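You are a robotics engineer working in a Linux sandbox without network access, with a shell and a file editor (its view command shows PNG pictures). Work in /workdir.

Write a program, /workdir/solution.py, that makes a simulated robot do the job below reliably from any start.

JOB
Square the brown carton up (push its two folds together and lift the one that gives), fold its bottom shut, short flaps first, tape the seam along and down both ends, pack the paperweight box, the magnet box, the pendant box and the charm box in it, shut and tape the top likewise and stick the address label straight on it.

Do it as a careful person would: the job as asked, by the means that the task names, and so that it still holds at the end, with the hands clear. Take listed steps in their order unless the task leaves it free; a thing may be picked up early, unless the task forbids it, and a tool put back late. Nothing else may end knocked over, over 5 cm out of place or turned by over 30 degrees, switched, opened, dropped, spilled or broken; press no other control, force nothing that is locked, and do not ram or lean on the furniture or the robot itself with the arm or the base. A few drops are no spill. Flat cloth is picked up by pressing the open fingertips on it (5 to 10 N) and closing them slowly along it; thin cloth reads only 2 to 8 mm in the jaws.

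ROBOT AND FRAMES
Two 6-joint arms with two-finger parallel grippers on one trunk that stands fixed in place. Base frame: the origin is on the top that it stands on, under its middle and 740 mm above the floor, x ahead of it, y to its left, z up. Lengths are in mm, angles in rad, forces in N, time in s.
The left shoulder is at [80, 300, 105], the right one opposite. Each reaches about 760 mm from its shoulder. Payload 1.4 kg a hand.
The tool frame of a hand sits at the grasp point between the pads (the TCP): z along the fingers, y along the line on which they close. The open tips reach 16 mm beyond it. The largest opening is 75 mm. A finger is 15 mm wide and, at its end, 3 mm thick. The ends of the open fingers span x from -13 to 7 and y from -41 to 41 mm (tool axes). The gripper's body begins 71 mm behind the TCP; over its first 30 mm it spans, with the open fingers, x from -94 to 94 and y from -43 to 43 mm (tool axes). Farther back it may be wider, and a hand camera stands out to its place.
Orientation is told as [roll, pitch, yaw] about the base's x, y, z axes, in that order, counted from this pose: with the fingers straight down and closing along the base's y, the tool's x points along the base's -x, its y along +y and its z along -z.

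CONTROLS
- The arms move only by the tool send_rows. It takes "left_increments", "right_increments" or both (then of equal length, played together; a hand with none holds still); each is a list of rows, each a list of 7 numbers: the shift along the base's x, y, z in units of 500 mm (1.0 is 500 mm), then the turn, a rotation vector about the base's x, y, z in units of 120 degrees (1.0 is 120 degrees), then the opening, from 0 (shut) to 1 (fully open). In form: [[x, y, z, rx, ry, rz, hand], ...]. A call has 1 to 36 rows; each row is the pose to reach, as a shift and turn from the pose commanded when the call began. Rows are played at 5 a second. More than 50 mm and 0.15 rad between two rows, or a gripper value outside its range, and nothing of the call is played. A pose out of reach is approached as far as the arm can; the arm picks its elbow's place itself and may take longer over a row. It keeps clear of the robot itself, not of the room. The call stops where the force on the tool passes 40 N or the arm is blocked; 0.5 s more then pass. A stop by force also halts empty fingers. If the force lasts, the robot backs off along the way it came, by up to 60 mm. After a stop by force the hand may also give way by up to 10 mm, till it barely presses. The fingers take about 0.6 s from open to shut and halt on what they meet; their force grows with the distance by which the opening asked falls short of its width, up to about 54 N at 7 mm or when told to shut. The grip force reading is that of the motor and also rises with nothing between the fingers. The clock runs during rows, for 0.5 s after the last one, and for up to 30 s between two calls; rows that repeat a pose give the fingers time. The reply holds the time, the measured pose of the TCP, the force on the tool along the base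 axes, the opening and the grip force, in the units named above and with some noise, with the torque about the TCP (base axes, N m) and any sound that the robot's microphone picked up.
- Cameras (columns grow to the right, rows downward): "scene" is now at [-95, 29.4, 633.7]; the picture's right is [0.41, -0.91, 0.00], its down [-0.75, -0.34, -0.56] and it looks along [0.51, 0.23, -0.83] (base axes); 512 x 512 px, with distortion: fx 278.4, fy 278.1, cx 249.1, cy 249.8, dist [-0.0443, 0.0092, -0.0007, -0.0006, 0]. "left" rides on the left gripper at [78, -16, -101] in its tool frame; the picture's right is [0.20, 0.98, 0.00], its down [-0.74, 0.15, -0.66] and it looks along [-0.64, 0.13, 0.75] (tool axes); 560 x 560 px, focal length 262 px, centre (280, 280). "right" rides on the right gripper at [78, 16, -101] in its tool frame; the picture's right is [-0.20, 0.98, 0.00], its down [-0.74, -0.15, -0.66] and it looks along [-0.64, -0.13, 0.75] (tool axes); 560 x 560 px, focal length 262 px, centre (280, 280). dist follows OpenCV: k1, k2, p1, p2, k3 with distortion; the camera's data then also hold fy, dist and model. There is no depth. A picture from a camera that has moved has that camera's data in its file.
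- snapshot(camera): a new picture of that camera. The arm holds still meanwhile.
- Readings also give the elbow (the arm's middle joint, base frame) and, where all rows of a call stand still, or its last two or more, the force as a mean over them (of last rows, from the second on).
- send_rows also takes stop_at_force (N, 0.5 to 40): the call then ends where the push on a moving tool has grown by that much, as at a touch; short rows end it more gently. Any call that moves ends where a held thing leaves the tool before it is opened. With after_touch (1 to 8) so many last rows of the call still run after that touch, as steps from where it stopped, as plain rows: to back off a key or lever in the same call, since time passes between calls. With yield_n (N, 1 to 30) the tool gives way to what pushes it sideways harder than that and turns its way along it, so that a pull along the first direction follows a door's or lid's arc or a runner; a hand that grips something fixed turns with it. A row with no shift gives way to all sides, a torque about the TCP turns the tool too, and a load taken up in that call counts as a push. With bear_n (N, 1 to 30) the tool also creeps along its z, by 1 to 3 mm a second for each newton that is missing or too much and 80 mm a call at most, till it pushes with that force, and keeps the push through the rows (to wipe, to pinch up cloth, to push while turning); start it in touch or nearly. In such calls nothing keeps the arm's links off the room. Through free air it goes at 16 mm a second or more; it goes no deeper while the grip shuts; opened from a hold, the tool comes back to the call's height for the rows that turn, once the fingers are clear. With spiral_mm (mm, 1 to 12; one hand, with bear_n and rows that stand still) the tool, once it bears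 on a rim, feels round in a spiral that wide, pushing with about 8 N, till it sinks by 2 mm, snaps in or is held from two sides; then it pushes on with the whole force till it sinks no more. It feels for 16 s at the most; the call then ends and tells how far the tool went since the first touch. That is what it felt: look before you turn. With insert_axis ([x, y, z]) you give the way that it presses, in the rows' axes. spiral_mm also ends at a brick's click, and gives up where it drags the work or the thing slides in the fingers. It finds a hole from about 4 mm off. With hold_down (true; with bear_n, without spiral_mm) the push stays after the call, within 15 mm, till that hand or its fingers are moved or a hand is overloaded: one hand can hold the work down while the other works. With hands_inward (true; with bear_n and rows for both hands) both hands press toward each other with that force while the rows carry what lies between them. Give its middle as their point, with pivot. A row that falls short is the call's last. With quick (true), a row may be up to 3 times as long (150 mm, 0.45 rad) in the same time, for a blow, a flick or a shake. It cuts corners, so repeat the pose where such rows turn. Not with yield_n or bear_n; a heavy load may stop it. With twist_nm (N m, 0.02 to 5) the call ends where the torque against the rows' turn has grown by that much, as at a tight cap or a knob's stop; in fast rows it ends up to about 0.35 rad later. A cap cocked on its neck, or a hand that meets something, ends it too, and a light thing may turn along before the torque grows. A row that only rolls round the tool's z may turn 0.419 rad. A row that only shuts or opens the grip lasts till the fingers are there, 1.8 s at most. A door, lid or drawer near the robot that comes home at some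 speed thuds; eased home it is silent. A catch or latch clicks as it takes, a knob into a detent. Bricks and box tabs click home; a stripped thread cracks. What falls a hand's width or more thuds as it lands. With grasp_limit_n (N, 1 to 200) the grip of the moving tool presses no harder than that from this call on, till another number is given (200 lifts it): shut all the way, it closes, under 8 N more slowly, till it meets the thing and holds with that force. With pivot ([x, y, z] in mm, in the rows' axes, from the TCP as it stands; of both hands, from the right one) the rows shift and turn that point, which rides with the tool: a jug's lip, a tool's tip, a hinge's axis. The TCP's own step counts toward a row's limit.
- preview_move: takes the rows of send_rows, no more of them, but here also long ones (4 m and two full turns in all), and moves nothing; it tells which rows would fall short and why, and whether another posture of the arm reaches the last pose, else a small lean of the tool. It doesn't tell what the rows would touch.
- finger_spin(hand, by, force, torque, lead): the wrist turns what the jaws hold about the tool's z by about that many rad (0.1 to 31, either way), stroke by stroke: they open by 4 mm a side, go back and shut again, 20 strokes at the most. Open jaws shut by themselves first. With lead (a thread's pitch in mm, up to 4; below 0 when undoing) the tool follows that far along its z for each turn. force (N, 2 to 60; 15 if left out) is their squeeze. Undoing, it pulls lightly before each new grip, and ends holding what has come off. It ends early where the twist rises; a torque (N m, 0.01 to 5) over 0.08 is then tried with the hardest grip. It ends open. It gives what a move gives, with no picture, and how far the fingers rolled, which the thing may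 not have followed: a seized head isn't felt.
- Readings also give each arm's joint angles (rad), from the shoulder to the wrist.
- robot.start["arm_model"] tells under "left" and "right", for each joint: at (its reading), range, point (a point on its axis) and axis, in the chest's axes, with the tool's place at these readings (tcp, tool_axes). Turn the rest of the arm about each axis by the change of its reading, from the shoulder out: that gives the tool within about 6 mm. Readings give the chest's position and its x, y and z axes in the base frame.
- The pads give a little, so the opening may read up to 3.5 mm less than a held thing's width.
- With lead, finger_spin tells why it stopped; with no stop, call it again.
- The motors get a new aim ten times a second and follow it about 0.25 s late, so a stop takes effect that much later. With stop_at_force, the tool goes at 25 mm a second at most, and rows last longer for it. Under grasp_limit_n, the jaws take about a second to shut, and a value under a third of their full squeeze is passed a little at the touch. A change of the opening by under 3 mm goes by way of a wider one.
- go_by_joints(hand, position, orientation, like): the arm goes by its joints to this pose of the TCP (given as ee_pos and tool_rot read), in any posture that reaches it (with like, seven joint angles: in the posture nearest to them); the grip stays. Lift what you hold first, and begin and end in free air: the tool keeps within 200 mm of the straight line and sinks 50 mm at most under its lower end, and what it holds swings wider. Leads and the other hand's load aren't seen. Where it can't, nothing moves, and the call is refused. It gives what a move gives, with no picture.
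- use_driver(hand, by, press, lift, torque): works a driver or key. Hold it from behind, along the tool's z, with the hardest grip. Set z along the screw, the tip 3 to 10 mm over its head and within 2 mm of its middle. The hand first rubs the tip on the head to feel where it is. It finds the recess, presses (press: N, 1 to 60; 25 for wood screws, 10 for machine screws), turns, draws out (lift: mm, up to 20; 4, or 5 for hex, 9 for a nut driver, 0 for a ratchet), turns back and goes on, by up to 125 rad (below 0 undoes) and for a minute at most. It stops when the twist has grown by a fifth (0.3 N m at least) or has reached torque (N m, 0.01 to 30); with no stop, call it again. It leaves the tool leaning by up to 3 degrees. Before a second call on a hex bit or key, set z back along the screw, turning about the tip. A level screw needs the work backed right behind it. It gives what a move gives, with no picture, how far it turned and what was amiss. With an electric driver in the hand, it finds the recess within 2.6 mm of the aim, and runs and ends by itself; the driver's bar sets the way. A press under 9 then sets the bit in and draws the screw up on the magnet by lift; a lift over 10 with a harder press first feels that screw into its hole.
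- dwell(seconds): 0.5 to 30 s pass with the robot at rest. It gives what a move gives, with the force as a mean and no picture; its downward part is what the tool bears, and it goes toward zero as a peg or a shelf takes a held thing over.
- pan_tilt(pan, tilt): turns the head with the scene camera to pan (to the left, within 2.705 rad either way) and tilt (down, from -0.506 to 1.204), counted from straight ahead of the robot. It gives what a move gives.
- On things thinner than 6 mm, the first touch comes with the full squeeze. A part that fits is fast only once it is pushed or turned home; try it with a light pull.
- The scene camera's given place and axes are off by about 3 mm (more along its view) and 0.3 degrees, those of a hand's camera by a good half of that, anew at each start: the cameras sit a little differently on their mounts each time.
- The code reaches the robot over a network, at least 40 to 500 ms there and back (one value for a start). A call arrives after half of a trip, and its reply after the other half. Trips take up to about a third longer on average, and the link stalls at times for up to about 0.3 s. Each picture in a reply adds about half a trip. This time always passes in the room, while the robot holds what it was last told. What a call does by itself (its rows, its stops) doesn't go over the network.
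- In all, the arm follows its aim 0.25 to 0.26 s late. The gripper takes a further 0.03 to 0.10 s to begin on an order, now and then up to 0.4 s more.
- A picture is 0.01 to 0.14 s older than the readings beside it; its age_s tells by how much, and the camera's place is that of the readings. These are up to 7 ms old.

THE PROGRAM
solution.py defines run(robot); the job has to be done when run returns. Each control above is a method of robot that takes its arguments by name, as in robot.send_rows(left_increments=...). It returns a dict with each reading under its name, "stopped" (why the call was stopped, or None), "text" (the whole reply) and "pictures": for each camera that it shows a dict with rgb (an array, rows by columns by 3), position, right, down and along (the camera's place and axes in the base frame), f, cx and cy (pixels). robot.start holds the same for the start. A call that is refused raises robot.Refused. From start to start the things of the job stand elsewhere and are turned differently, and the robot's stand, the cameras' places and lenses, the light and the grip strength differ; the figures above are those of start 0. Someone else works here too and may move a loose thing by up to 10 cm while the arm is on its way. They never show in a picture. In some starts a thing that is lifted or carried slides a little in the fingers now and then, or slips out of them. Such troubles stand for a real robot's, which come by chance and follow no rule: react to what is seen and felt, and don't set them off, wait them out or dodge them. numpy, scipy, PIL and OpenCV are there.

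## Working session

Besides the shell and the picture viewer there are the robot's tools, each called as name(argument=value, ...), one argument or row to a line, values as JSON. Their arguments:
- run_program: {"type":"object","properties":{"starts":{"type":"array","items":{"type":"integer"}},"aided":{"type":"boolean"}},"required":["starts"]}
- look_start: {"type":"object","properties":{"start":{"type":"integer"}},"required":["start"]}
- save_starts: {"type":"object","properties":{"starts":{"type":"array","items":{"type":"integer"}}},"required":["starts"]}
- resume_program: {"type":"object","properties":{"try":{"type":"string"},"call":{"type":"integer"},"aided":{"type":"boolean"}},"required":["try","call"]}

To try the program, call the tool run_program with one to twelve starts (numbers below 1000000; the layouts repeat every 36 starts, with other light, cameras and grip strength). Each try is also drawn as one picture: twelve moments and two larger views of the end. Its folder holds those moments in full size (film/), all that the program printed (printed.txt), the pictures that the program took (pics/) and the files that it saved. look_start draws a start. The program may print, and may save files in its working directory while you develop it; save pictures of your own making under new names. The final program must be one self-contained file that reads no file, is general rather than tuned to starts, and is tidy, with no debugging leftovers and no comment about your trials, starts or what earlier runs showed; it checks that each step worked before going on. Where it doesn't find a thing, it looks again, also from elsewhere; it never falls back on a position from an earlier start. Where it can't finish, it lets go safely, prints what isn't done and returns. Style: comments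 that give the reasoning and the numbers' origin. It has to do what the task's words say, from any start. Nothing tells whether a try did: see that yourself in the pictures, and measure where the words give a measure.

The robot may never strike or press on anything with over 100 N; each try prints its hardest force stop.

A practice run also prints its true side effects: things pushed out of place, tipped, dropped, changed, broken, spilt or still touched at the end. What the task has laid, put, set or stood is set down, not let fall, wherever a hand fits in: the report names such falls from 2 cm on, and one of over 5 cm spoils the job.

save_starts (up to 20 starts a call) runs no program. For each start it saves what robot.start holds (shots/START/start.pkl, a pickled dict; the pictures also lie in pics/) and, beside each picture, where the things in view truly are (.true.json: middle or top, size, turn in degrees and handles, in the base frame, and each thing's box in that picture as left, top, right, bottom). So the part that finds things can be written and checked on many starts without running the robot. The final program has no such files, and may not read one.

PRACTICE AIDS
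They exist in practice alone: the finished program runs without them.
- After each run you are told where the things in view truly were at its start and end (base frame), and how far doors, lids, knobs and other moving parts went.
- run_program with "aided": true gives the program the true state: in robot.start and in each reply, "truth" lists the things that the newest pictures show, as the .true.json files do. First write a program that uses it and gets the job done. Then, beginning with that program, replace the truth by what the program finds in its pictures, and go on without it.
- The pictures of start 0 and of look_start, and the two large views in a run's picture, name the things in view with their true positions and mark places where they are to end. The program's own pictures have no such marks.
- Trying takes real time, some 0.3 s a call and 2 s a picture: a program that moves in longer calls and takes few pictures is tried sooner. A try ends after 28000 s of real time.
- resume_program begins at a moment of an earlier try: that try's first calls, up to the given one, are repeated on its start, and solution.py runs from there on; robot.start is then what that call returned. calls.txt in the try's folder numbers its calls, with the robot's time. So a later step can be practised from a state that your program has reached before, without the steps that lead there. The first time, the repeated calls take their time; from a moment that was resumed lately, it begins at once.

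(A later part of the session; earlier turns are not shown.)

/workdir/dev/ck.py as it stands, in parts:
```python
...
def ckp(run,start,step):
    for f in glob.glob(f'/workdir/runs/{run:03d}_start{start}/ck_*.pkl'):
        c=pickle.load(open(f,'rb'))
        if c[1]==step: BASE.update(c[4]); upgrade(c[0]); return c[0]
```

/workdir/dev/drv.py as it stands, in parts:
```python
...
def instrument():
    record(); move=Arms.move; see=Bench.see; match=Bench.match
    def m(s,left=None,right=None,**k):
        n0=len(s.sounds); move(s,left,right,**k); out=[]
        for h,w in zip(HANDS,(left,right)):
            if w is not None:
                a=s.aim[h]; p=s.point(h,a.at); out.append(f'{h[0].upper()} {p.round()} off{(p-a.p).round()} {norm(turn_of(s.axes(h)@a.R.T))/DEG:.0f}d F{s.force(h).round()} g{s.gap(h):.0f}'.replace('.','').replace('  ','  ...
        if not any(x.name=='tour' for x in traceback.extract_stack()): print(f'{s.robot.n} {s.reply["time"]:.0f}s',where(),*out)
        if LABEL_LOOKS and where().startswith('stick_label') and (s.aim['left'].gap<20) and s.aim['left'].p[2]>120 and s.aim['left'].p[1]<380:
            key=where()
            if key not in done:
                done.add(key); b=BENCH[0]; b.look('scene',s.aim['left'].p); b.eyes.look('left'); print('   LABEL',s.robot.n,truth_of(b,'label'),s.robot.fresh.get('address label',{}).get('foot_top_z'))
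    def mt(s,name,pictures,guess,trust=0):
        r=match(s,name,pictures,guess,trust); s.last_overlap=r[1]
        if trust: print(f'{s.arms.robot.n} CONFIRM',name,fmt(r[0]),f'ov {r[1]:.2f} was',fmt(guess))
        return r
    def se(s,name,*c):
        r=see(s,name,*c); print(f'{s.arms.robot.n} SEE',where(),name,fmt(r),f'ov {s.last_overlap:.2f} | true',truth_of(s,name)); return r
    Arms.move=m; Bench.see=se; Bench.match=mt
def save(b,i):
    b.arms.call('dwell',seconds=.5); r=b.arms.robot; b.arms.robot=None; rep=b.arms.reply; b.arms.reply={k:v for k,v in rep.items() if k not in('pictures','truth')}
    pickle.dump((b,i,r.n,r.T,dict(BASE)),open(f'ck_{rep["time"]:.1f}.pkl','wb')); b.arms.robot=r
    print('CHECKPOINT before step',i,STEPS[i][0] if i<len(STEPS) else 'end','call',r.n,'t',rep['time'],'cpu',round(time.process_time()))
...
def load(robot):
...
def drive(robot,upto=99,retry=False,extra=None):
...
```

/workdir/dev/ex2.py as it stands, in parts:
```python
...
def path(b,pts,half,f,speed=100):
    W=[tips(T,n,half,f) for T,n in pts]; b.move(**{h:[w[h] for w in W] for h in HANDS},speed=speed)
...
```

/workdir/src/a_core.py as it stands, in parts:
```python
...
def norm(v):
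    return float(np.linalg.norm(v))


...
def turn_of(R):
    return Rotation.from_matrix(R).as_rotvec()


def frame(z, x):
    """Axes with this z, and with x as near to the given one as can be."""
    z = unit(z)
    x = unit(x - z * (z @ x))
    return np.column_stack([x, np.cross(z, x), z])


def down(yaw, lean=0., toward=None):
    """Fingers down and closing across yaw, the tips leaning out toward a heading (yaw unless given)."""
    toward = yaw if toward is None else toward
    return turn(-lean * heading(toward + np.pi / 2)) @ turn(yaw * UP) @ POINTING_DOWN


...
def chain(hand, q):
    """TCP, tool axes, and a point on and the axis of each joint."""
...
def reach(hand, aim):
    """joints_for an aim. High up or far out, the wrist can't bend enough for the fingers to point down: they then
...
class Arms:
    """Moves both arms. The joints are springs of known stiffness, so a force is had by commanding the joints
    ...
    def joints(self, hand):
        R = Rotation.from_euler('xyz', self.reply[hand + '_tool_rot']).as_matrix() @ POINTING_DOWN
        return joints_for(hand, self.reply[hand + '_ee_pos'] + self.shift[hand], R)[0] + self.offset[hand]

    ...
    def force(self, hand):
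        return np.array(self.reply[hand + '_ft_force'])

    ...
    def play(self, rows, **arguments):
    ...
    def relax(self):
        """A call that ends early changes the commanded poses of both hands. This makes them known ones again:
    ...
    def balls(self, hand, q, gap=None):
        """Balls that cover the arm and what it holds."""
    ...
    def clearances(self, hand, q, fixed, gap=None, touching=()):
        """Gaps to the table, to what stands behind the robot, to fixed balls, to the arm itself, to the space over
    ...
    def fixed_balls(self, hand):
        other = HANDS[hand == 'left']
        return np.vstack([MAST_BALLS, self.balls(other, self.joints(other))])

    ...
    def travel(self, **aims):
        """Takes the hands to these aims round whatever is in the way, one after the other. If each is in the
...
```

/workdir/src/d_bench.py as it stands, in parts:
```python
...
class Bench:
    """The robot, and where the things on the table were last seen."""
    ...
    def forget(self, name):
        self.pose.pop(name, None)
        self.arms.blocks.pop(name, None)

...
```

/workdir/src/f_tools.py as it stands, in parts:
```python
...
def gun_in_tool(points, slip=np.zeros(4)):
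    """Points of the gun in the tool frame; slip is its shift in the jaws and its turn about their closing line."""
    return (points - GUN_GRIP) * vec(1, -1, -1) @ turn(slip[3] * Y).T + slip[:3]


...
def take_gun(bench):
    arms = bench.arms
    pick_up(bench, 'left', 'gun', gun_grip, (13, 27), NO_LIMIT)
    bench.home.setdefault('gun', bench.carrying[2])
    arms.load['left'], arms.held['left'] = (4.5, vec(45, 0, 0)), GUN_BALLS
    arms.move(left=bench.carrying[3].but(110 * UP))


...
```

```bash
cd /workdir && ls runs | tail -15; cat dev/lg.sh; cat dev/sm.sh; cat dev/v.py; grep -n "FAILED\|While\|Not done" runs/092_start3/log.txt | cut -c1-260
```

```text
089_start16
090_start3
091_start3
092_start110
092_start148
092_start16
092_start190
092_start235
092_start28
092_start284
092_start293
092_start3
092_start330
092_start367
092_start405
#!/bin/bash
# lg.sh RUN START [FROMSTEP] [TOSTEP] : log section
f=$(ls -d /workdir/runs/$(printf %03d $1)_start$2)/log.txt
awk -v a=${3:-0} -v b=${4:-99} '/^==== STEP/{s=$3} s>=a&&s<=b' $f | cut -c1-${W:-200}
#!/bin/bash
# sm.sh RUN : one summary per start
for d in $(ls -d /workdir/runs/$(printf %03d $1)_start* | sort -t t -k3 -n); do echo "## $(basename $d) $(grep CHECKPOINT $d/log.txt | awk '{printf "%s:%s ",$4,$(NF-4)}')"; grep -E "FAILED|^END|>>" $d/log.txt | grep -v -E "heard: (rip|snap)" | cut -c1-${W:-220}; done
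"""v.py RUN START call[,call..] [crop] : pictures of those calls with the fitted/true outlines"""
import sys; sys.path.insert(0,'/workdir/dev')
from drv import *
def get(run,start,calls):
    d=f'/workdir/runs/{int(run):03d}_start{start}'; L=looks(d,lambda m:m['n'] in calls); return L
def crop(p,parts,im,z,pad=25):
    u=p.pixels(np.vstack(parts))*z; a=np.maximum(u.min(0)-pad*z,0).astype(int); b=(u.max(0)+pad*z).astype(int); s=max(b-a); return im[a[1]:a[1]+s,a[0]:a[0]+s].copy()
if __name__=='__main__':
    run,start,calls=sys.argv[1:4]; L=get(run,start,[int(c) for c in calls.split(',')])
    ims=[p.rgb if p.camera!='scene' or len(sys.argv)>4 else p.rgb[90:400,95:405].copy() for p in L]
    sheet(ims,cols=3,size=500,names=[f'{p.n} {p.camera}' for p in L])
91:FAILED square_up:168 open_carton:143 check:26 Trouble: the fold has slipped away
92:While squaring the carton up: the fold has slipped away.
141:FAILED stand_on_top_flaps:258 tumble:245 check:26 Trouble: the carton has slipped from the hands
142:While standing it bottom up: the carton has slipped from the hands.
172:FAILED stand_on_top_flaps:258 tumble:245 check:26 Trouble: the carton has slipped from the hands
173:While standing it bottom up: the carton has slipped from the hands.
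466:FAILED tape:221 roll_tape:135 travel:460 move:301 play:338 Trouble: a move ended early (stopped in row 4 (left hand): the arm was blocked; the commanded pose is now the measured one)
467:While taping the top: a move ended early (stopped in row 4 (left hand): the arm was blocked; the commanded pose is now the measured one).
505:FAILED tape:221 roll_tape:135 travel:460 move:301 play:338 Trouble: a move ended early (stopped in row 7 (left hand): the arm was blocked; the commanded pose is now the measured one)
506:While taping the top: a move ended early (stopped in row 7 (left hand): the arm was blocked; the commanded pose is now the measured one).
544:FAILED tape:221 roll_tape:135 travel:460 move:301 play:338 Trouble: a move ended early (stopped in row 5 (left hand): the arm was blocked; the commanded pose is now the measured one)
545:While taping the top: a move ended early (stopped in row 5 (left hand): the arm was blocked; the commanded pose is now the measured one).
585:FAILED tape:221 roll_tape:135 travel:460 move:301 play:338 Trouble: a move ended early (stopped in row 5 (left hand): the arm was blocked; the commanded pose is now the measured one)
586:While taping the top: a move ended early (stopped in row 5 (left hand): the arm was blocked; the commanded pose is now the measured one).
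621:FAILED tape:221 roll_tape:135 travel:451 route:408 command:265 Trouble: the left hand cannot reach [234. 114. 144.]
622:While taping the top: the left hand cannot reach [234. 114. 144.].
636:Not done: taping the top; sticking the label on; putting the board and the gun back.
```

```bash
cd /workdir && cat dev/hx.py; cat dev/plan.py; cat dev/ck.py
```

```text
"""harness for the full program: records pictures with truth, checkpoints"""
from dv import *
import dv
from PIL import Image
def record():
    look=Eyes.look
    def f(self,camera):
        p=look(self,camera); r=self.arms.robot
        d={k:v for k,v in p.__dict__.items() if k!='log'}; d.update(truth=dict(r.fresh),all=dict(r.T),n=r.n,tag=[x.name for x in traceback.extract_stack()[:-1] if '/src/' in x.filename],tool={h:chain(h,self.arms.joints(h))[:2] for h in HANDS})
        pickle.dump(d,open('looks.pkl','ab')); return p
    Eyes.look=f
def rundirs(run): return sorted(glob.glob(f'/workdir/runs/{int(run):03d}_*'),key=lambda d:int(d.split('start')[-1]))
def looks(d,sel=None):
    out=[]; F=[f for f in sorted(glob.glob(d+'/pics/*.png'),key=lambda f:int(os.path.basename(f).split('_')[0])) if not os.path.basename(f).startswith('000')]
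    with open(d+'/looks.pkl','rb') as fh:
        for i,f in enumerate(F):
            try: m=pickle.load(fh)
            except EOFError: break
            assert m['camera'] in f,(f,m['camera'])
            if sel and not sel(m): continue
            p=Picture.__new__(Picture); p.__dict__.update(m); p.file=f; p.i=i; p.rgb=np.array(Image.open(f).convert('RGB'))
            p.log=np.log(cv2.GaussianBlur(p.rgb.astype(np.float32),(0,0),.6)+4); out.append(p)
    return out
def outline(p,parts,col=(0,255,0),im=None,z=1):
    im=cv2.resize(p.rgb,None,fx=z,fy=z,interpolation=cv2.INTER_CUBIC) if im is None else im
    for part in parts: cv2.polylines(im,[cv2.convexHull(((p.pixels(part)*z-.5)*16).astype(np.int32))],True,col,1,cv2.LINE_AA,4)
    return im
def sheet(ims,cols=4,size=400,out='/workdir/pics/m.png',names=None):
    ims=[cv2.resize(a,(size,int(size*a.shape[0]/a.shape[1])),interpolation=cv2.INTER_AREA if a.shape[1]>size else cv2.INTER_CUBIC) for a in ims]; h=max(a.shape[0] for a in ims); cols=min(cols,len(ims))
    S=np.zeros((h*((len(ims)+cols-1)//cols),size*cols,3),np.uint8)
    for i,a in enumerate(ims):
        if names: cv2.putText(a,str(names[i]),(3,14),0,.5,(255,0,255),1)
        S[i//cols*h:i//cols*h+a.shape[0],i%cols*size:i%cols*size+size]=a
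    Image.fromarray(S).save(out)
"""planning mock: perfect tracking, things are where they are thought to be; reports clearances per step"""
import sys; sys.path.insert(0,'/workdir/dev')
import dv; from dv import *
import json
def layout(s):
    T={}
    for f in sorted(glob.glob(f'/workdir/shots/{s}/pics/*.true.json'))+sorted(glob.glob(f'/workdir/shots/{s+36}/pics/*.true.json')):
        J=json.load(open(f)); J=J if isinstance(J,list) else J['things']
        for t in J: T.setdefault(t['name'].replace('brown carton ',''),t)
    for d in glob.glob(f'/workdir/runs/080_start{s}'):
        with open(d+'/looks.pkl','rb') as fh:
            try:
                while True: A=pickle.load(fh)['all']
            except EOFError: pass
        for k,t in A.items(): T.setdefault(k,t)
    P={}; g=lambda k,d=0: vec(*T[k]['centre'][:2],T[k]['yaw']*DEG+d)
    t=T['inside']; a=t['yaw']*DEG; P['carton']=np.r_[(vec(*t['top'][:2],0)-45.5*heading(a-np.pi/2)+70*heading(a))[:2],a]
    P['gun']=g('red tape gun'); P['label']=g('address label',-np.pi/2)
    for n in GOODS: P[n]=g(n)
    P['board']=g('goods board') if 'goods board' in T else np.mean([P[n] for n in GOODS],0)
    y=P['gun'][1]; table=(max(395,5*int((P['gun'][0]+200)/5)),)+((-365,920) if y>300 else (-770,520) if y>50 else (-925,375))
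    return P,table
class Fake:
    class Refused(Exception): pass
    def __init__(s,n):
        s.start=pickle.load(open(f'/workdir/shots/{n}/start.pkl','rb')); s.r={k:v for k,v in s.start.items() if k not in('pictures',)}; s.r['time']=0; s.n=0
        s.pose={h:(vec(*s.r[h+'_ee_pos']),Rotation.from_euler('xyz',s.r[h+'_tool_rot']).as_matrix()@POINTING_DOWN) for h in HANDS}
    def send_rows(s,**k):
        for h in HANDS:
            if h+'_increments' in k:
                r=np.array(k[h+'_increments'][-1]); p,R=s.pose[h]; p,R=s.pose[h]=p+500*r[:3],turn(r[3:6]*120*DEG)@R
                s.r[h+'_ee_pos']=list(p); s.r[h+'_tool_rot']=Rotation.from_matrix(R@POINTING_DOWN).as_euler('xyz'); s.r[h+'_gripper_width']=max(75*r[6],2); n=len(k[h+'_increments'])
        s.r['time']+=n/5+.8; s.n+=1; return dict(s.r,text='heard: rip' ,stopped=None)
def mock(n,verbose=False,upto=99):
    dv.STIFFNESS[:]=1e12; b=Bench(Fake(n)); P,b.table=layout(n); worst={}
    def chk(c,what):
        if not c and ('slide' in what or 'into place' in what or 'no room' in what): raise Trouble(what)
    dv.check=chk; dv.gun_slip=lambda b:np.zeros(4); b.see=lambda name,*c,**k:b.pose[name]; b.confirm=lambda *a,**k:None; dv.inspect_tape=lambda b:b.arms.travel(**PARK); b.look=lambda *a:None; dv.fit=lambda p,c,s,g,*a,**k:(g,1)
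    for k,p in P.items(): b.note(k,p)
    play=b.arms.play
    def spy(rows,**kw):
        A=b.arms; fn=[f.name for f in traceback.extract_stack() if '/src/' in f.filename and 'a_core' not in f.filename]; tr=any(f.name=='travel' for f in traceback.extract_stack())
        names=['table','behind','fixed','self','column']+list(A.blocks); N=len(next(iter(rows.values())))
        for i in list(range(N-1,-1,-2)):
            for h in rows:
                o=HANDS[h=='left']; q,g=rows[h][i]; fx=np.vstack([MAST_BALLS,A.balls(o,*(rows[o][i] if o in rows else (A.sent[o],)))])
                c=dict(zip(names,A.clearances(h,q,fx,g))); c['limit']=200*min((q-LOW).min(),(HIGH-q).min()); B=A.balls(h,q,g)
                c['table']=(B[len(A.held[h])+10:-3,2]-B[len(A.held[h])+10:-3,3]).min()
                for k,v in c.items():
                    if not tr and (k=='carton' or (k in GOODS+('board',) and fn[-1] in('drag','pick_up','pack_one')) or (k=='gun' and 'gun' in ''.join(fn)) or (k=='label' and fn[-1]=='take_label')): continue
                    key=(fn[-1]+'*'*tr,h[0],k[:5]); worst[key]=min(worst.get(key,99),v)
        play(rows,**kw)
    b.arms.play=spy; b.arms.travel(**PARK) if 0 else None
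    b.arms.move(**{h:b.arms.aim[h].but(50*UP) for h in HANDS}) if 0 else None
    b.arms.play=play; b.arms.move(**PARK,by_joints=True); b.arms.play=spy; out=[]; t0=time.process_time()
    for i,(name,f) in enumerate(STEPS[1:upto],1):
        worst.clear(); err=''
        try: f(b)
        except Trouble as e: err=' !!'+[x.name for x in traceback.extract_tb(e.__traceback__) if 'a_core' not in x.filename][-1]+': '+str(e)
        bad=' '.join(f'{k[0]}.{k[1]}.{k[2]}={v:.0f}' for k,v in worst.items() if v<LIM)
        if verbose: print(i,f.__name__,round(b.arms.reply['time']),b.arms.robot.n,round(time.process_time()-t0),b.pose['carton'][:2].round(),bad,err)
        elif bad or err: out.append(f'[{i}] {bad}{err}')
        if err: break
    if not verbose: print(n,*out,flush=True)
    return b
LIM=float(os.environ.get('LIM',8))
if __name__=='__main__':
    S=[int(x) for x in sys.argv[1:]]
    for n in S: mock(n,len(S)==1,int(os.environ.get('UPTO',99)))
import sys; sys.path.insert(0,'/workdir/dev')
from drv import *
import dv
def ckp(run,start,step):
    for f in glob.glob(f'/workdir/runs/{run:03d}_start{start}/ck_*.pkl'):
        c=pickle.load(open(f,'rb'))
        if c[1]==step: BASE.update(c[4]); upgrade(c[0]); return c[0]
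```

```bash
cd /workdir && sed -n 455,470p runs/092_start3/log.txt | cut -c1-200; echo ...; sed -n 496,505p runs/092_start3/log.txt | cut -c1-200; echo; sed -n 536,544p runs/092_start3/log.txt | cut -c1-200; grep -n "^56[0-9]\b\|^61[0-3]\b" runs/092_start3/calls.txt | cut -c1-260; ls runs/092_start3 runs/092_start3/film
```

```text
553 850s hold_shut:105 R [394 -50 226] off[-3 -3 1] 1d F[-4 -2 -3] g0
554 851s hold_shut:105 R [391 29 252] off[2 -2 -4] 1d F[0 0 -0] g0
555 852s hold_shut:105 R [357 -6 175] off[3 2 1] 1d F[1 0 1] g75
556 853s hold_shut:106 R [353 -10 156] off[-1 -1 -6] 1d F[2 1 1] g75
557 854s hold_shut:106 R [353 -10 156] off[-1 -3 -6] 1d F[0 -2 0] g75
558 857s hold_shut:107 R [345 -11 97] off[-9 -4 -7] 3d F[-3 -0 17] g52
560 SEE hold_shut:110 carton [293. -18.] [10. 90. 90. 90. -3.] ov 0.97 | true [293. -20.  52.] a=10 ez=[   0.   -0. -100.] th=87 bb=90 fb=90 rb=91
561 864s roll_tape:135 L [329 95 339] off[1 -0 0] 1d F[3 -1 1] g22
562 866s roll_tape:135 L [230 53 266] off[4 -4 4] 2d F[0 -2 -1] g22
563 868s roll_tape:135 L [157 -30 436] off[5 3 5] 1d F[1 0 -5] g22
  >> 564 stopped in row 4 (left hand): the arm was blocked; the commanded pose is now the measured one
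FAILED tape:221 roll_tape:135 travel:460 move:301 play:338 Trouble: a move ended early (stopped in row 4 (left hand): the arm was blocked; the commanded pose is now the measured one)
While taping the top: a move ended early (stopped in row 4 (left hand): the arm was blocked; the commanded pose is now the measured one).
567 873s  L [104 -68 289] off[0 -0 2] 0d F[-1 -2 -3] g22
568 874s  R [355  4 120] off[2 2 4] 1d F[-0 -1 1] g52
569 875s  R [343 -14 147] off[1 2 -8] 1d F[0 -0 -2] g52
...
603 916s take_gun:48 L [326 506 114] off[0 2 -8] 1d F[-2 -2 -6] g22
604 919s hold_shut:105 R [353 -11 173] off[-4 -7 -1] 1d F[-0 -1 1] g73
605 920s hold_shut:106 R [356 -8 167] off[-1 -3 5] 0d F[1 0 2] g73
606 921s hold_shut:106 R [356 -6 163] off[-3 -5 1] 0d F[-0 -1 -1] g73
607 924s hold_shut:107 R [348 -10 97] off[-11 -9 -7] 4d F[-2 -0 16] g52
609 SEE hold_shut:110 carton [296. -16.] [11. 90. 90. 90. -2.] ov 0.97 | true [296. -18.  52.] a=10 ez=[   0.    0. -100.] th=87 bb=90 fb=90 rb=91
610 930s roll_tape:135 L [360 108 357] off[3 -1 -0] 1d F[2 -1 -2] g22
611 932s roll_tape:135 L [297 45 365] off[1 -3 1] 0d F[1 -2 -0] g22
  >> 612 stopped in row 7 (left hand): the arm was blocked; the commanded pose is now the measured one
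FAILED tape:221 roll_tape:135 travel:460 move:301 play:338 Trouble: a move ended early (stopped in row 7 (left hand): the arm was blocked; the commanded pose is now the measured one)

652 983s hold_shut:105 R [356 -4 172] off[-4 -2 -2] 1d F[-4 -4 -4] g73
653 984s hold_shut:106 R [358 -1 162] off[-2 1 0] 0d F[-2 -0 0] g73
654 985s hold_shut:106 R [360 -2 162] off[-3 1 -0] 0d F[-2 -1 0] g73
655 988s hold_shut:107 R [352 -10 97] off[-10 -6 -7] 4d F[-2 1 16] g52
657 SEE hold_shut:110 carton [299. -14.] [11. 90. 90. 90. -3.] ov 0.97 | true [299. -16.  52.] a=11 ez=[   0.    0. -100.] th=87 bb=90 fb=90 rb=91
658 995s roll_tape:135 L [333 183 344] off[2 -0 0] 1d F[1 -2 -1] g22
659 998s roll_tape:135 L [233 -9 326] off[4 4 -2] 1d F[-0 -0 -4] g22
  >> 660 stopped in row 5 (left hand): the arm was blocked; the commanded pose is now the measured one
FAILED tape:221 roll_tape:135 travel:460 move:301 play:338 Trouble: a move ended early (stopped in row 5 (left hand): the arm was blocked; the commanded pose is now the measured one)
560:560 859.1 s snapshot
561:561 863.8 s send_rows
562:562 865.8 s send_rows
563:563 868.2 s send_rows
564:564 870.1 s send_rows
565:565 870.9 s go_by_joints
566:566 871.7 s go_by_joints
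567:567 872.9 s send_rows
568:568 874.1 s send_rows
569:569 875.3 s send_rows
610:610 930.5 s send_rows
611:611 931.8 s send_rows
612:612 934.2 s send_rows
613:613 935.1 s go_by_joints
runs/092_start3:
calls.txt
ck_113.2.pkl
ck_142.7.pkl
ck_195.2.pkl
ck_263.0.pkl
ck_392.5.pkl
ck_423.1.pkl
ck_458.1.pkl
ck_565.7.pkl
ck_599.7.pkl
ck_759.6.pkl
ck_788.6.pkl
ck_834.6.pkl
film
film.png
log.txt
looks.pkl
pics
printed.txt
solution.py

runs/092_start3/film:
00_0s.png
01_299s.png
02_518s.png
03_655s.png
04_876s.png
05_940s.png
06_971s.png
07_1030s.png
08_1073s.png
09_1100s.png
10_1138s.png
11_1143s.png
```

```bash
cd /workdir && cat dev/dv.py | head -70; cat runs/092_start3/printed.txt | head -30
```

```text
"""dev harness: loads src/*.py into this namespace; checkpoints, truth"""
import glob,pickle,sys,os,time,traceback
for _f in sorted(glob.glob('/workdir/src/[a-z]_*.py')): exec(compile(open(_f).read(),_f,'exec'),globals())
np.set_printoptions(precision=1,suppress=True,linewidth=220)
class Spy:
    def __init__(s,robot,n=0,T=None):
        s._r=robot; s.start=robot.start; s.Refused=robot.Refused; s.n=n; s.T=T or {}; s.fresh={}; s.note(robot.start)
    def note(s,r):
        if r.get('pictures') or r is s.start:
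            s.fresh={t['name'].replace('brown carton ',''):t for t in r.get('truth',[]) or []}; s.T.update(s.fresh)
    def __getattr__(s,name):
        def f(**kw):
            r=getattr(s._r,name)(**kw); s.n+=1; s.note(r)
            ex=[l for l in r['text'].split('\n') if l and not l.startswith(('time','left_','right_','chest','head pan','left joints','right joints','stops so')) and 'changed by as much' not in l and name!='snapshot']
            if ex: print('  >>',s.n,' | '.join(ex)[:300])
            return r
        return f
def begin(robot,cls,resume=None):
    sys.stdout=open('log.txt','w',buffering=1)
    if resume:
        d=glob.glob(f'/workdir/runs/{int(resume[0]):03d}_*')[0]
        st=pickle.load(open(f'{d}/ck_{resume[1]}.pkl','rb'))
        spy=Spy(robot,st.pop('_n'),st.pop('_T')); b=cls.__new__(cls); b.__dict__.update(dict(offset={h:np.zeros(6) for h in HANDS},held=dict.fromkeys(HANDS,np.zeros((0,4))),blocks={},shift={h:np.zeros(3) for h in HANDS})); b.__dict__.update(st); b.robot=spy; BASE.update({h:NOMINAL_BASE[h]+b.shift[h] for h in HANDS})
    else: b=cls(Spy(robot))
    return b
def ck(b,name):
    d={k:v for k,v in b.__dict__.items() if k!='robot' and not callable(v)}; d['_n']=b.robot.n; d['_T']=b.robot.T
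    pickle.dump(d,open(f'ck_{name}.pkl','wb')); print('CHECKPOINT',name,'call',b.robot.n,'t',b.reply['time'])
def show(b,*hs,tag=''):
    for h in hs or HANDS:
        a=b.aim[h]; p=b.point(h,a.at)
        print(f' [{b.robot.n}] {tag} {h[0]} at',p,'off',p-a.p,turn_of(b.axes(h)@a.R.T)/DEG,'F',b.force(h),'gap',b.gap(h))
def snap(b,cam='scene'): return b.robot.snapshot(camera=cam)['pictures'][cam]
def angles(b,tag='',cam='scene'):
    snap(b,cam); T=b.robot.fresh
    c=T.get('brown carton',{})
    print('   ANG',tag,' '.join(''.join(x[0] for x in k.split()[:2])+f"={t['now']:.0f}" for k,t in sorted(T.items()) if 'now' in t),'| front',c.get('centre'),c.get('yaw'),c.get('tilt'),'inside',T.get('inside',{}).get('top'),T.get('inside',{}).get('yaw'))
def tr(b,*names,cam='scene'):
    if cam: snap(b,cam)
    for k,t in b.robot.fresh.items():
        if any(n in k for n in names): print('   ',k,{a:v for a,v in t.items() if a not in('name','box','size','moves','shut_open')})
def guard(f):
    def g(robot):
        try: f(robot)
        except Exception: traceback.print_exc(file=sys.stdout)
    return g
def fixcam(c,h,off,q=None):
    """hand picture's camera corrected by joint offsets (tool pose recovered from the camera's own data)"""
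    s=1 if h=='left' else -1
    M=np.column_stack([unit(vec(s*.2,.98,0)),unit(vec(-.74,s*.15,-.66)),unit(vec(-.64,s*.13,.75))]); M=Rotation.from_matrix(M).as_matrix()
    A=np.column_stack([c['right'],c['down'],c['along']]); R=A@M.T; o=vec(78,-16*s,-101); p=np.array(c['position'])-R@o
    q=joints_for(h,p,R)[0]; p2,R2=chain(h,q+off)[:2]; A2=R2@M
    return dict(c,position=p2+R2@o,right=A2[:,0],down=A2[:,1],along=A2[:,2])
```

```bash
cd /workdir && python -c "
from PIL import Image
ims=[Image.open(f'runs/092_start3/film/{n}.png').convert('RGB') for n in ('04_876s','05_940s','06_971s','08_1073s')]
print(ims[0].size)
w,h=ims[0].size
S=Image.new('RGB',(2*w,2*h))
for i,a in enumerate(ims): S.paste(a,((i%2)*w,(i//2)*h))
S.save('pics/m.png')"
```

```text
(640, 400)
```

View /workdir/pics/m.png

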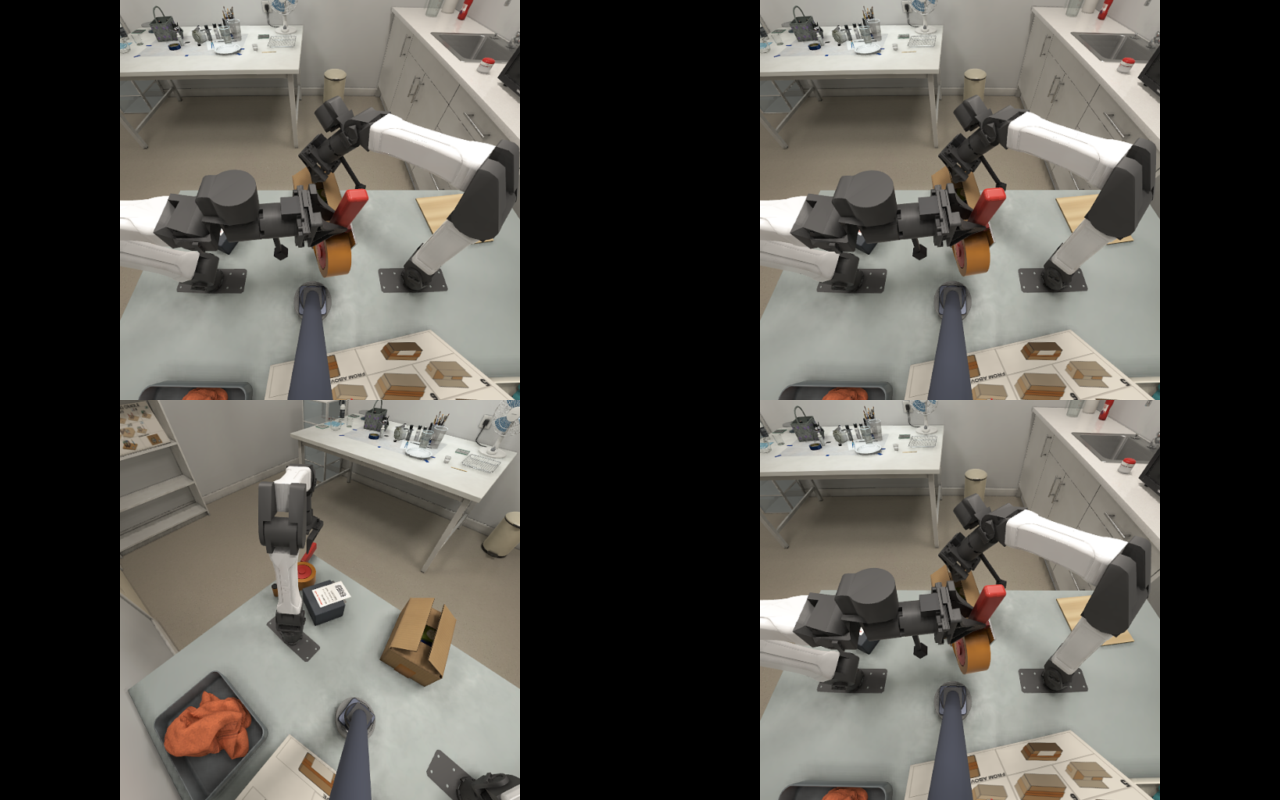

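```bash
cd /workdir && python - <<'E'
s=open('dev/drv.py').read()
s=s.replace("""    Arms.move=m; Bench.see=se; Bench.match=mt
""","""    play=Arms.play; relax=Arms.relax
    def pl(s,rows,**k): s.dbg=(dict(s.sent),rows); play(s,rows,**k); s.dbg=None
    def rl(s):
        if getattr(s,'dbg',None):
            sent,rows=s.dbg; s.dbg=None
            for h,r in rows.items():
                print('   STOP',h,'from',(sent[h]/DEG).round(),'to',(r[-1][0]/DEG).round(),len(r),'rows; now',(s.joints(h)/DEG).round(),'read',(np.array(s.reply[h+'_joint angles'])/DEG).round(),'F',s.force(h),'T',s.reply[h+'_torque'])
                print('     clear',dict(zip(['table','behind','fixed','self','column']+list(s.blocks),s.clearances(h,s.joints(h),s.fixed_balls(h)).round().tolist())))
        relax(s)
    Arms.move=m; Bench.see=se; Bench.match=mt; Arms.play=pl; Arms.relax=rl
""")
open('dev/drv.py','w').write(s)
E
cat solution.py; grep CHECKPOINT runs/092_start3/log.txt | cut -c1-100; cat dev/build.py
```

```text
import sys; sys.path.insert(0,'/workdir/dev')
from drv import *
def run(robot): drive(robot,retry=True)
CHECKPOINT before step 1 making room call 79 t 113.2 cpu 16
CHECKPOINT before step 2 laying the flat carton in front call 103 t 142.7 cpu 19
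CHECKPOINT before step 3 squaring the carton up call 150 t 195.2 cpu 23
CHECKPOINT before step 4 standing it bottom up call 206 t 263.0 cpu 25
CHECKPOINT before step 5 folding the short bottom flaps call 293 t 392.5 cpu 34
CHECKPOINT before step 6 folding the long bottom flaps call 307 t 423.1 cpu 34
CHECKPOINT before step 7 taping the bottom call 327 t 458.1 cpu 35
CHECKPOINT before step 8 turning the carton upright call 390 t 565.7 cpu 38
CHECKPOINT before step 9 packing the goods call 406 t 599.7 cpu 40
CHECKPOINT before step 10 folding the short top flaps call 501 t 759.6 cpu 43
CHECKPOINT before step 11 folding the long top flaps call 515 t 788.6 cpu 44
CHECKPOINT before step 12 taping the top call 541 t 834.6 cpu 44
"""build.py [dev]: writes solution.py, either the single file or the dev stub"""
import glob,sys
if len(sys.argv)>1:
    text="import sys; sys.path.insert(0,'/workdir/dev')\nfrom drv import *\ndef run(robot): drive(robot,retry=True)\n"
else:
    text=''.join(l for f in sorted(glob.glob('/workdir/src/[a-z]_*.py')) for l in open(f) if '#DEV' not in l)
    compile(text,'solution.py','exec')
open('/workdir/solution.py','w').write(text); print(len(text.split('\n')),'lines')
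```

```bash
cd /workdir && cat > /tmp/a.py <<'E'
import sys; sys.path.insert(0,'/workdir/dev')
from ck import *
for run,st,step in((92,3,12),(92,284,7),(92,16,12),(92,110,12)):
    b=ckp(run,st,step); A=b.arms
    top,a,e,n=b.box(); print(st,top,a/DEG,'offset',A.offset['left']/DEG)
    A.load['left'],A.held['left']=(4.5,vec(45,0,0)),GUN_BALLS
    roller, wall = gun_in_tool(GUN_ROLLER), (LONG + CARD) / 2 + ROLLER_RADIUS
    def gun(x, z, pitch, push=0 * X): return Aim(top + x * e + z * UP, frame(-n, -np.cos(pitch * DEG) * e - np.sin(pitch * DEG) * UP), 0, push, roller)
    hold=Aim(top + 60 * e, down(a + 50 * DEG, 36 * DEG), 52, 0*UP, vec(7, 0, 16))
    fx=np.vstack([MAST_BALLS,A.balls('right',reach('right',hold)[0],52)])
    b.forget('gun')
    for g in(gun(-wall-35,40,95),gun(-wall-24,-58,100),gun(-wall,0,100),gun(-wall+26,15,100)):
        q,m=reach('left',g); print('  ',(q/DEG).round(),round(m,2),dict(zip(['table','behind','fixed','self','column']+list(A.blocks),A.clearances('left',q,fx,22).round().tolist())))
E
python /tmp/a.py
```

```text
3 [294.1 -18.6 104. ] 9.676935971076619 offset [ 0.2  0.9  0.4  3.9 -0.2  3.3]
   [-93. -36. 129.  -3. -12.   5.] 0.81 {'table': 128.0, 'behind': 188.0, 'fixed': 47.0, 'self': 197.0, 'column': 59.0, 'label': 67.0, 'board': 368.0, 'carton': 31.0}
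   [-95. -34. 152. -28. -15.  10.] 0.4 {'table': 30.0, 'behind': 185.0, 'fixed': 11.0, 'self': 158.0, 'column': 60.0, 'label': 67.0, 'board': 345.0, 'carton': 20.0}
   [-88. -37. 140. -13.  -8.  10.] 0.61 {'table': 88.0, 'behind': 180.0, 'fixed': 53.0, 'self': 174.0, 'column': 56.0, 'label': 67.0, 'board': 358.0, 'carton': -4.0}
   [-80. -38. 137.  -9.   0.  10.] 0.67 {'table': 103.0, 'behind': 167.0, 'fixed': 63.0, 'self': 179.0, 'column': 54.0, 'label': 68.0, 'board': 364.0, 'carton': -30.0}
284 [301.6 -56.3 174. ] 15.423712107477943 offset [-0.8  0.8  0.7  2.9 -2.3  1. ]
   [-93. -19. 104.   5. -18.   5.] 0.97 {'table': 169.0, 'behind': 182.0, 'fixed': 60.0, 'self': 241.0, 'column': 118.0, 'label': 167.0, 'paperweight box': 610.0, 'magnet box': 604.0, 'pendant box': 515.0, 'charm box': 505.0, 'board': 500.0, 'carton': 31.0}
   [-94. -21. 129. -18. -20.  10.] 0.8 {'table': 100.0, 'behind': 180.0, 'fixed': 43.0, 'self': 226.0, 'column': 120.0, 'label': 167.0, 'paperweight box': 591.0, 'magnet box': 584.0, 'pendant box': 493.0, 'charm box': 481.0, 'board': 468.0, 'carton': 20.0}
   [-89. -22. 117.  -4. -14.  10.] 1.02 {'table': 158.0, 'behind': 180.0, 'fixed': 62.0, 'self': 243.0, 'column': 113.0, 'label': 167.0, 'paperweight box': 602.0, 'magnet box': 592.0, 'pendant box': 507.0, 'charm box': 491.0, 'board': 482.0, 'carton': -4.0}
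   [-83. -23. 113.  -1.  -8.  10.] 1.07 {'table': 166.0, 'behind': 176.0, 'fixed': 60.0, 'self': 243.0, 'column': 108.0, 'label': 167.0, 'paperweight box': 608.0, 'magnet box': 595.0, 'pendant box': 514.0, 'charm box': 495.0, 'board': 486.0, 'carton': -30.0}
16 [294.6 -65.8 104. ] 11.416223796691913 offset [ 0.4  0.6 -0.  -1.4  1.2 -1.4]
   [-88. -22. 123. -10.  -9.   5.] 0.92 {'table': 128.0, 'behind': 162.0, 'fixed': 48.0, 'self': 235.0, 'column': 115.0, 'label': 167.0, 'board': 454.0, 'carton': 32.0}
   [-90. -18. 144. -36. -11.  10.] 0.55 {'table': 30.0, 'behind': 163.0, 'fixed': 9.0, 'self': 193.0, 'column': 116.0, 'label': 147.0, 'board': 434.0, 'carton': 21.0}
   [-84. -23. 133. -20.  -6.  10.] 0.73 {'table': 88.0, 'behind': 161.0, 'fixed': 60.0, 'self': 217.0, 'column': 113.0, 'label': 136.0, 'board': 443.0, 'carton': -3.0}
   [-78. -23. 130. -17.   0.  10.] 0.79 {'table': 103.0, 'behind': 157.0, 'fixed': 63.0, 'self': 223.0, 'column': 111.0, 'label': 129.0, 'board': 447.0, 'carton': -29.0}
110 [291.  -16.1 104. ] 9.29568416528239 offset [-0.7  0.5  0.1  2.8 -1.5 -0.5]
   [-92. -36. 129.  -3. -11.   5.] 0.8 {'table': 128.0, 'behind': 183.0, 'fixed': 43.0, 'self': 195.0, 'column': 56.0, 'label': 286.0, 'board': 242.0, 'carton': 32.0}
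   [-95. -35. 152. -27. -14.  10.] 0.4 {'table': 30.0, 'behind': 182.0, 'fixed': 7.0, 'self': 157.0, 'column': 58.0, 'label': 287.0, 'board': 205.0, 'carton': 21.0}
   [-87. -38. 140. -12.  -7.  10.] 0.61 {'table': 88.0, 'behind': 175.0, 'fixed': 49.0, 'self': 172.0, 'column': 54.0, 'label': 286.0, 'board': 219.0, 'carton': -3.0}
   [-79. -38. 137.  -9.   2.  10.] 0.67 {'table': 103.0, 'behind': 161.0, 'fixed': 63.0, 'self': 178.0, 'column': 53.0, 'label': 293.0, 'board': 222.0, 'carton': -29.0}
```

```bash
cd /workdir && cat > solution.py <<'E'
import sys; sys.path.insert(0,'/workdir/dev')
from drv import *
def run(robot): drive(robot,upto=13,retry=False)
E
```

```text
(no output)
```

resume_program(
  try="092_start3",
  call=541,
  aided=true,
)

```text
start 3: the program ran to its end; ended at 870 s after 27 calls; force stops 0; side effects: order carton back bottom is still touched; order carton front bottom is still touched; order gun is still touched; picture: runs/093_start3/film.png
truly, at the start (base frame, mm): paperweight box middle [311.0, -450.0, 28.0], turned -171.0 degrees; brown carton inside top [233.0, -157.0, 74.0], turned -169.0 degrees; magnet box middle [212.0, -461.0, 28.0], turned -179.0 degrees; pendant box middle [322.0, -550.0, 28.0], turned -176.0 degrees; charm box middle [223.0, -561.0, 28.0], turned -168.0 degrees; address label middle [239.0, 286.0, 75.0], turned 65.0 degrees; goods board middle [267.0, -506.0, 4.0], turned -174.0 degrees; label feeder middle [216.0, 297.0, 38.0], turned 65.0 degrees; red tape gun middle [227.0, 92.0, 29.0], turned -177.0 degrees; brown carton back top flap middle [119.0, -311.0, 11.0], turned to 0.0 degrees (shut 90.0, open 0.0); brown carton front top flap middle [257.0, -285.0, 2.0], turned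 to 0.0 degrees (shut 90.0, open 0.0); brown carton left top flap middle [286.0, -276.0, 8.0], turned to 0.0 degrees (shut 90.0, open 0.0); brown carton back wall middle [104.0, -226.0, 11.0], turned to 178.0 degrees (shut 90.0, open 0.0); brown carton left bottom flap middle [256.0, -114.0, 8.0], turned to 0.0 degrees (shut 90.0, open 0.0)
truly, at the end (base frame, mm): brown carton middle [287.0, 53.0, 52.0], turned -170.0 degrees; brown carton inside top [299.0, -18.0, 97.0], turned -170.0 degrees; address label middle [239.0, 286.0, 75.0], turned 65.0 degrees; brown carton left bottom flap middle [361.0, -6.0, 100.0], turned to 89.3 degrees (shut 90.0, open 0.0); brown carton front bottom flap middle [293.0, 18.0, 111.0], turned to 77.8 degrees (shut 90.0, open 0.0); red tape gun middle [131.0, -35.0, 369.0], turned -157.0 degrees; brown carton back bottom flap middle [300.0, -55.0, 110.0], turned to 78.7 degrees (shut 90.0, open 0.0); brown carton back wall middle [306.0, -90.0, 52.0], turned to 92.6 degrees (shut 90.0, open 0.0); brown carton right bottom flap middle [232.0, -31.0, 99.0], turned to 90.9 degrees (shut 90.0, open 0.0); brown carton right wall middle [196.0, -36.0, 52.0], turned to 87.4 degrees (shut 90.0, open 0.0); label feeder middle [216.0, 297.0, 38.0], turned 65.0 degrees
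truly, parts that move: brown carton back top flap turns from 90 (shut) to 0 (open) degrees: 0 at the start, -1.7 to 90.4 on the way, 90 at the end; brown carton front top flap turns from 90 (shut) to 0 (open) degrees: 0 at the start, -1.6 to 90.6 on the way, 90 at the end; brown carton left top flap turns from 90 (shut) to 0 (open) degrees: 0 at the start, 0 to 172 on the way, 89.7 at the end; brown carton back wall turns from 90 (shut) to 0 (open) degrees: 178 at the start, 45 to 178 on the way, 92.6 at the end; brown carton left bottom flap turns from 90 (shut) to 0 (open) degrees: 0 at the start, -1.4 to 131.2 on the way, 89.3 at the end; brown carton left wall turns from 90 (shut) to 0 (open) degrees: 2 at the start, 2 to 135 on the way, 87.4 at the end; brown carton front bottom flap turns from 90 (shut) to 0 (open) degrees: 0 at the start, -0.7 to 90.3 on the way, 77.8 at the end; brown carton back bottom flap turns from 90 (shut) to 0 (open) degrees: 0 at the start, 0 to 90.4 on the way, 78.7 at the end
```

```bash
cd /workdir && tail -14 runs/093_start3/log.txt | cut -c1-260
```

```text
553 850s hold_shut:105 R [394 -51 226] off[-3 -4 0] 1d F[-1 0 -0] g0
554 851s hold_shut:105 R [391 29 252] off[2 -1 -4] 1d F[3 2 3] g0
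555 853s hold_shut:105 R [356 -7 175] off[3 1 1] 1d F[0 -0 -1] g75
556 853s hold_shut:106 R [352 -10 156] off[-1 -2 -6] 1d F[2 2 1] g75
557 854s hold_shut:106 R [352 -10 156] off[-2 -3 -6] 1d F[-0 -1 -1] g75
558 858s hold_shut:107 R [347 -12 97] off[-8 -5 -7] 3d F[-1 2 16] g52
560 SEE hold_shut:110 carton [294. -19.] [10. 90. 90. 90. -3.] ov 0.97 | true [293. -21.  52.] a=9 ez=[   0.   -0. -100.] th=87 bb=90 fb=90 rb=91
561 864s roll_tape:135 L [329 95 340] off[1 -1 2] 1d F[1 -1 -2] g22
562 866s roll_tape:135 L [231 54 266] off[4 -4 4] 2d F[-0 -2 -3] g22
  >> 563 stopped in row 8 (left hand): the arm was blocked; the commanded pose is now the measured one
   STOP left from [-49. -31. 109.  43.  12. -23.] to [-68. -35. 111.  -5.  15. -15.] 8 rows; now [-66. -33. 112.   6.  16. -14.] read [ 66. -34.   0. 112.   2.  74.  17.] F [ 1.1  0.7 -2.8] T [0.02, -0.11, 0.03]
     clear {'table': 157.0, 'behind': 144.0, 'fixed': 70.0, 'self': 235.0, 'column': 49.0, 'label': 69.0, 'board': 399.0, 'carton': 108.0}
FAILED tape:221 roll_tape:135 travel:460 move:301 play:338 Trouble: a move ended early (stopped in row 8 (left hand): the arm was blocked; the commanded pose is now the measured one)
END [296. -18.  52.] a=10 ez=[   0.    0. -100.] th=87 fb=78 rb=91
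```

```bash
cd /workdir && grep -l "was blocked" runs/*/log.txt | head -20; grep -B7 "was blocked;" runs/092_start284/log.txt | grep -v "^While\|^FAILED" | cut -c1-200; grep -B5 "was blocked" runs/048_start2/log.txt | cut -c1-220 | head -20
```

```text
runs/012_start13/log.txt
runs/019_start13/log.txt
runs/048_start2/log.txt
runs/088_start3/log.txt
runs/092_start284/log.txt
runs/092_start3/log.txt
runs/093_start3/log.txt
187 314s hold_shut:105 R [331 -138 360] off[3 -2 -7] 1d F[-0 -0 -2] g0
188 316s hold_shut:105 R [360 -41 245] off[0 -1 1] 1d F[-4 -3 -4] g75
189 317s hold_shut:106 R [360 -41 229] off[1 -0 -3] 1d F[1 -0 1] g75
190 318s hold_shut:106 R [360 -41 229] off[1 -1 -3] 1d F[2 2 2] g75
191 322s hold_shut:107 R [350 -46 166] off[-8 -6 -8] 3d F[-2 -0 14] g52
192 SEE hold_shut:110 carton [300. -59.] [17. 90. 90. 90. -2.] ov 0.98 | true [299. -58. 121.] a=-163 ez=[  -0.   -0. -100.] th=88 bb=90 fb=90 ft=2 lb=92
193 326s roll_tape:135 L [328 383 340] off[0 1 -3] 1d F[-2 2 -8] g22
  >> 194 stopped in row 20 (left hand): the arm was blocked; the commanded pose is now the measured one
--
484 853s roll_tape:135 L [152 -73 153] off[2 0 9] 1d F[-0 0 -1] g22
487 856s roll_tape:137 L [162 -72 53] off[2 -1 7] 0d F[-0 1 -2] g22
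488 857s roll_tape:137 L [160 -73 47] off[2 -2 8] 1d F[-1 1 -1] g22
  >> 489 heard: rip
489 860s roll_tape:140 L [190 -65 48] off[6 1 2] 2d F[-7 -3 -5] g22 R [344 -34 97] off[-12 -7 -7] 3d F[-1 1 14] g52
  >> 490 heard: snap, rip
490 862s roll_tape:143 L [191 -62 90] off[1 3 -8] 1d F[-8 -1 -7] g22
  >> 491 heard: rip | stopped in row 3 (left hand): the arm was blocked; the commanded pose is now the measured one
 [8]  l at [264.7 491.3  15.8] off [2.1 2.6 3.8] [ 0.4 -0.5  0.2] F [0.1 0.3 1.4] gap 21.5
  >> 23 stopped in row 1 (left hand): the arm was blocked; the commanded pose is now the measured one
--
  File "/workdir/src/a_core.py", line 250, in move
    self.play({h: r + r[-1:] * rest for h, r in rows.items()})
    ~~~~~~~~~^^^^^^^^^^^^^^^^^^^^^^^^^^^^^^^^^^^^^^^^^^^^^^^^^
  File "/workdir/src/a_core.py", line 275, in play
    raise Trouble(f'a move ended early ({why})')
dv.Trouble: a move ended early (stopped in row 1 (left hand): the arm was blocked; the commanded pose is now the measured one)
```

```bash
cd /workdir && grep -B4 -A1 "was blocked;" runs/088_start3/log.txt | grep -v "^While" | cut -c1-200 | head -20; for r in 012_start13 019_start13; do echo $r; grep -B3 -A2 "was blocked" runs/$r/log.txt | cut -c1-220 | head -8; done; grep -B8 "was blocked;" runs/048_start2/log.txt | head -9 | cut -c1-200
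```

```text
242 348s hold_shut:110 R [356 -28 226] off[0 -1 -6] 1d F[3 4 4] g75
243 349s hold_shut:110 R [355 -27 227] off[-0 -2 -5] 1d F[1 1 0] g75
244 353s hold_shut:111 R [348 -31 166] off[-7 -6 -8] 3d F[1 1 15] g52
246 SEE hold_shut:114 carton [295. -40.] [12. 90. 90. 90. -2.] ov 0.97 | true [293. -42. 121.] a=-169 ez=[   0.   -0. -100.] th=87 bb=90 fb=90 lb=90
  >> 247 stopped in row 22 (left hand): the arm was blocked; the commanded pose is now the measured one
FAILED tape:199 roll_tape:139 travel:448 move:296 play:335 Trouble: a move ended early (stopped in row 22 (left hand): the arm was blocked; the commanded pose is now the measured one)
249 363s  L [107 -91 365] off[-0 -0 0] 0d F[0 0 -6] g22
012_start13
 [64] 130 r p [ 255.9 -392.9   18.1] lag [  0.5 -10.5  -5.2] [-3.7 -2.9  0.5] F [ 2.2 -2.4  7.3] w 0.1 37.9
   ANG bb=0 bt=2 bw=153 lb=0 lt=0 lw=27 rb=-0 rt=-0 rw=27 inside [302.0, -368.0, 125.0] 93.0
   ANG bt=1 bw=142 ft=0 lb=0 lt=0 lw=38 rb=0 rt=-0 rw=38 inside [291.0, -281.0, 74.0] 96.0
  >> 68 stopped in row 24 (left hand): the arm was blocked; the commanded pose is now the measured one
 [68] 150 l p [ 250.6 -266.1   90. ] lag [0. 0. 0.] [0. 0. 0.] F [ 2.  -2.9 -2.9] w 0.0 38.5
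 [68] 150 r p [ 255.1 -392.2   19.3] lag [-0.3 -9.8 -4. ] [-3.5 -2.7  0.3] F [0.1 0.4 0.1] w 0.1 38.6
019_start13
    red tape gun {'centre': [182.0, -110.0, 174.0], 'yaw': -154.0, 'tilt': 88, 'foot_top_z': [8.0, 340.0], 'handles': [[231.0, -85.0, 252.0]]}
30 roller [224.4 -92.7  13.2] F [-0.1 -2.3  0.7] T [-0.18, 0.1, 0.07]
    red tape gun {'centre': [222.0, -89.0, 174.0], 'yaw': -154.0, 'tilt': 89, 'foot_top_z': [8.0, 340.0], 'handles': [[271.0, -65.0, 251.0]]}
  >> 49 stopped in row 10 (left hand): the arm was blocked; the commanded pose is now the measured one
touch14 roller [223.5 -91.4  14.3] F [0.3 0.5 0.2] T [-0.06, 0.03, 0.01]
    red tape gun {'centre': [223.0, -87.0, 174.0], 'yaw': -155.0, 'tilt': 88, 'foot_top_z': [8.0, 340.0], 'handles': [[273.0, -62.0, 251.0]]}
 [8]  l at [264.7 491.3  15.8] off [2.1 2.6 3.8] [ 0.4 -0.5  0.2] F [0.1 0.3 1.4] gap 21.5
  >> 23 stopped in row 1 (left hand): the arm was blocked; the commanded pose is now the measured one
--
  File "/workdir/dev/calgun.py", line 14, in wander
    b.move(**{h:b.aim[h]}); rep={k:v for k,v in b.reply.items() if k not in('pictures','truth','text')}; snap(b,h)
    ~~~~~~^^^^^^^^^^^^^^^^
  File "/workdir/src/a_core.py", line 250, in move
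    self.play({h: r + r[-1:] * rest for h, r in rows.items()})
    ~~~~~~~~~^^^^^^^^^^^^^^^^^^^^^^^^^^^^^^^^^^^^^^^^^^^^^^^^^
```

```bash
cd /workdir && cat > solution.py <<'E'
import sys; sys.path.insert(0,'/workdir/dev')
from drv import *
def ex(b):
    A=b.arms; A.travel(**PARK); take_gun(b)
    def go(q,n,rest=0,tag=''):
        q=vec(*q)*DEG; q0=A.sent['left']; rows=[(q0+(q-q0)*(k+1)/n,0) for k in range(n)]; rows+=rows[-1:]*rest
        try:
            A.play({'left':rows}); p,R=chain('left',q)[:2]; p1,R1=chain('left',A.joints('left'))[:2]
            print(tag,n,rest,'ok err',(p1-p).round(),round(norm(p1-p)),'rot',round(norm(turn_of(R1@R.T))/DEG,1),'q',((A.joints('left')-q)/DEG).round(1),'F',A.force('left'))
        except Trouble as t: print(tag,n,rest,'STOP',str(t)[28:50])
    qa=[-49,-31,109,43,12,-23]; qb=[-68,-35,111,-5,15,-15]
    A.travel(left=Aim(*chain('left',vec(*qa)*DEG)[:2],0,at=0*X))
    for n,rest in((8,0),(8,3),(14,0),(25,0),(25,3)):
        go(qa,12,tag='back'); go(qb,n,rest,'lift')
        go(qb,1,2,'hold')
    qc=[-68,-35,111,-35,15,-15]
    for n in (8,14):
        go(qc,12,tag='higher'); go(qb,n,0,'lower'); go(qb,1,2,'hold')
    qd=[-68,-25,121,-25,15,-15]
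    for n in (4,8,14):
        go(qd,12,tag='below'); go(qb,n,0,'arm lift'); go(qb,1,2,'hold')
def run(robot): drive(robot,extra=ex)
E
```

```text
(no output)
```

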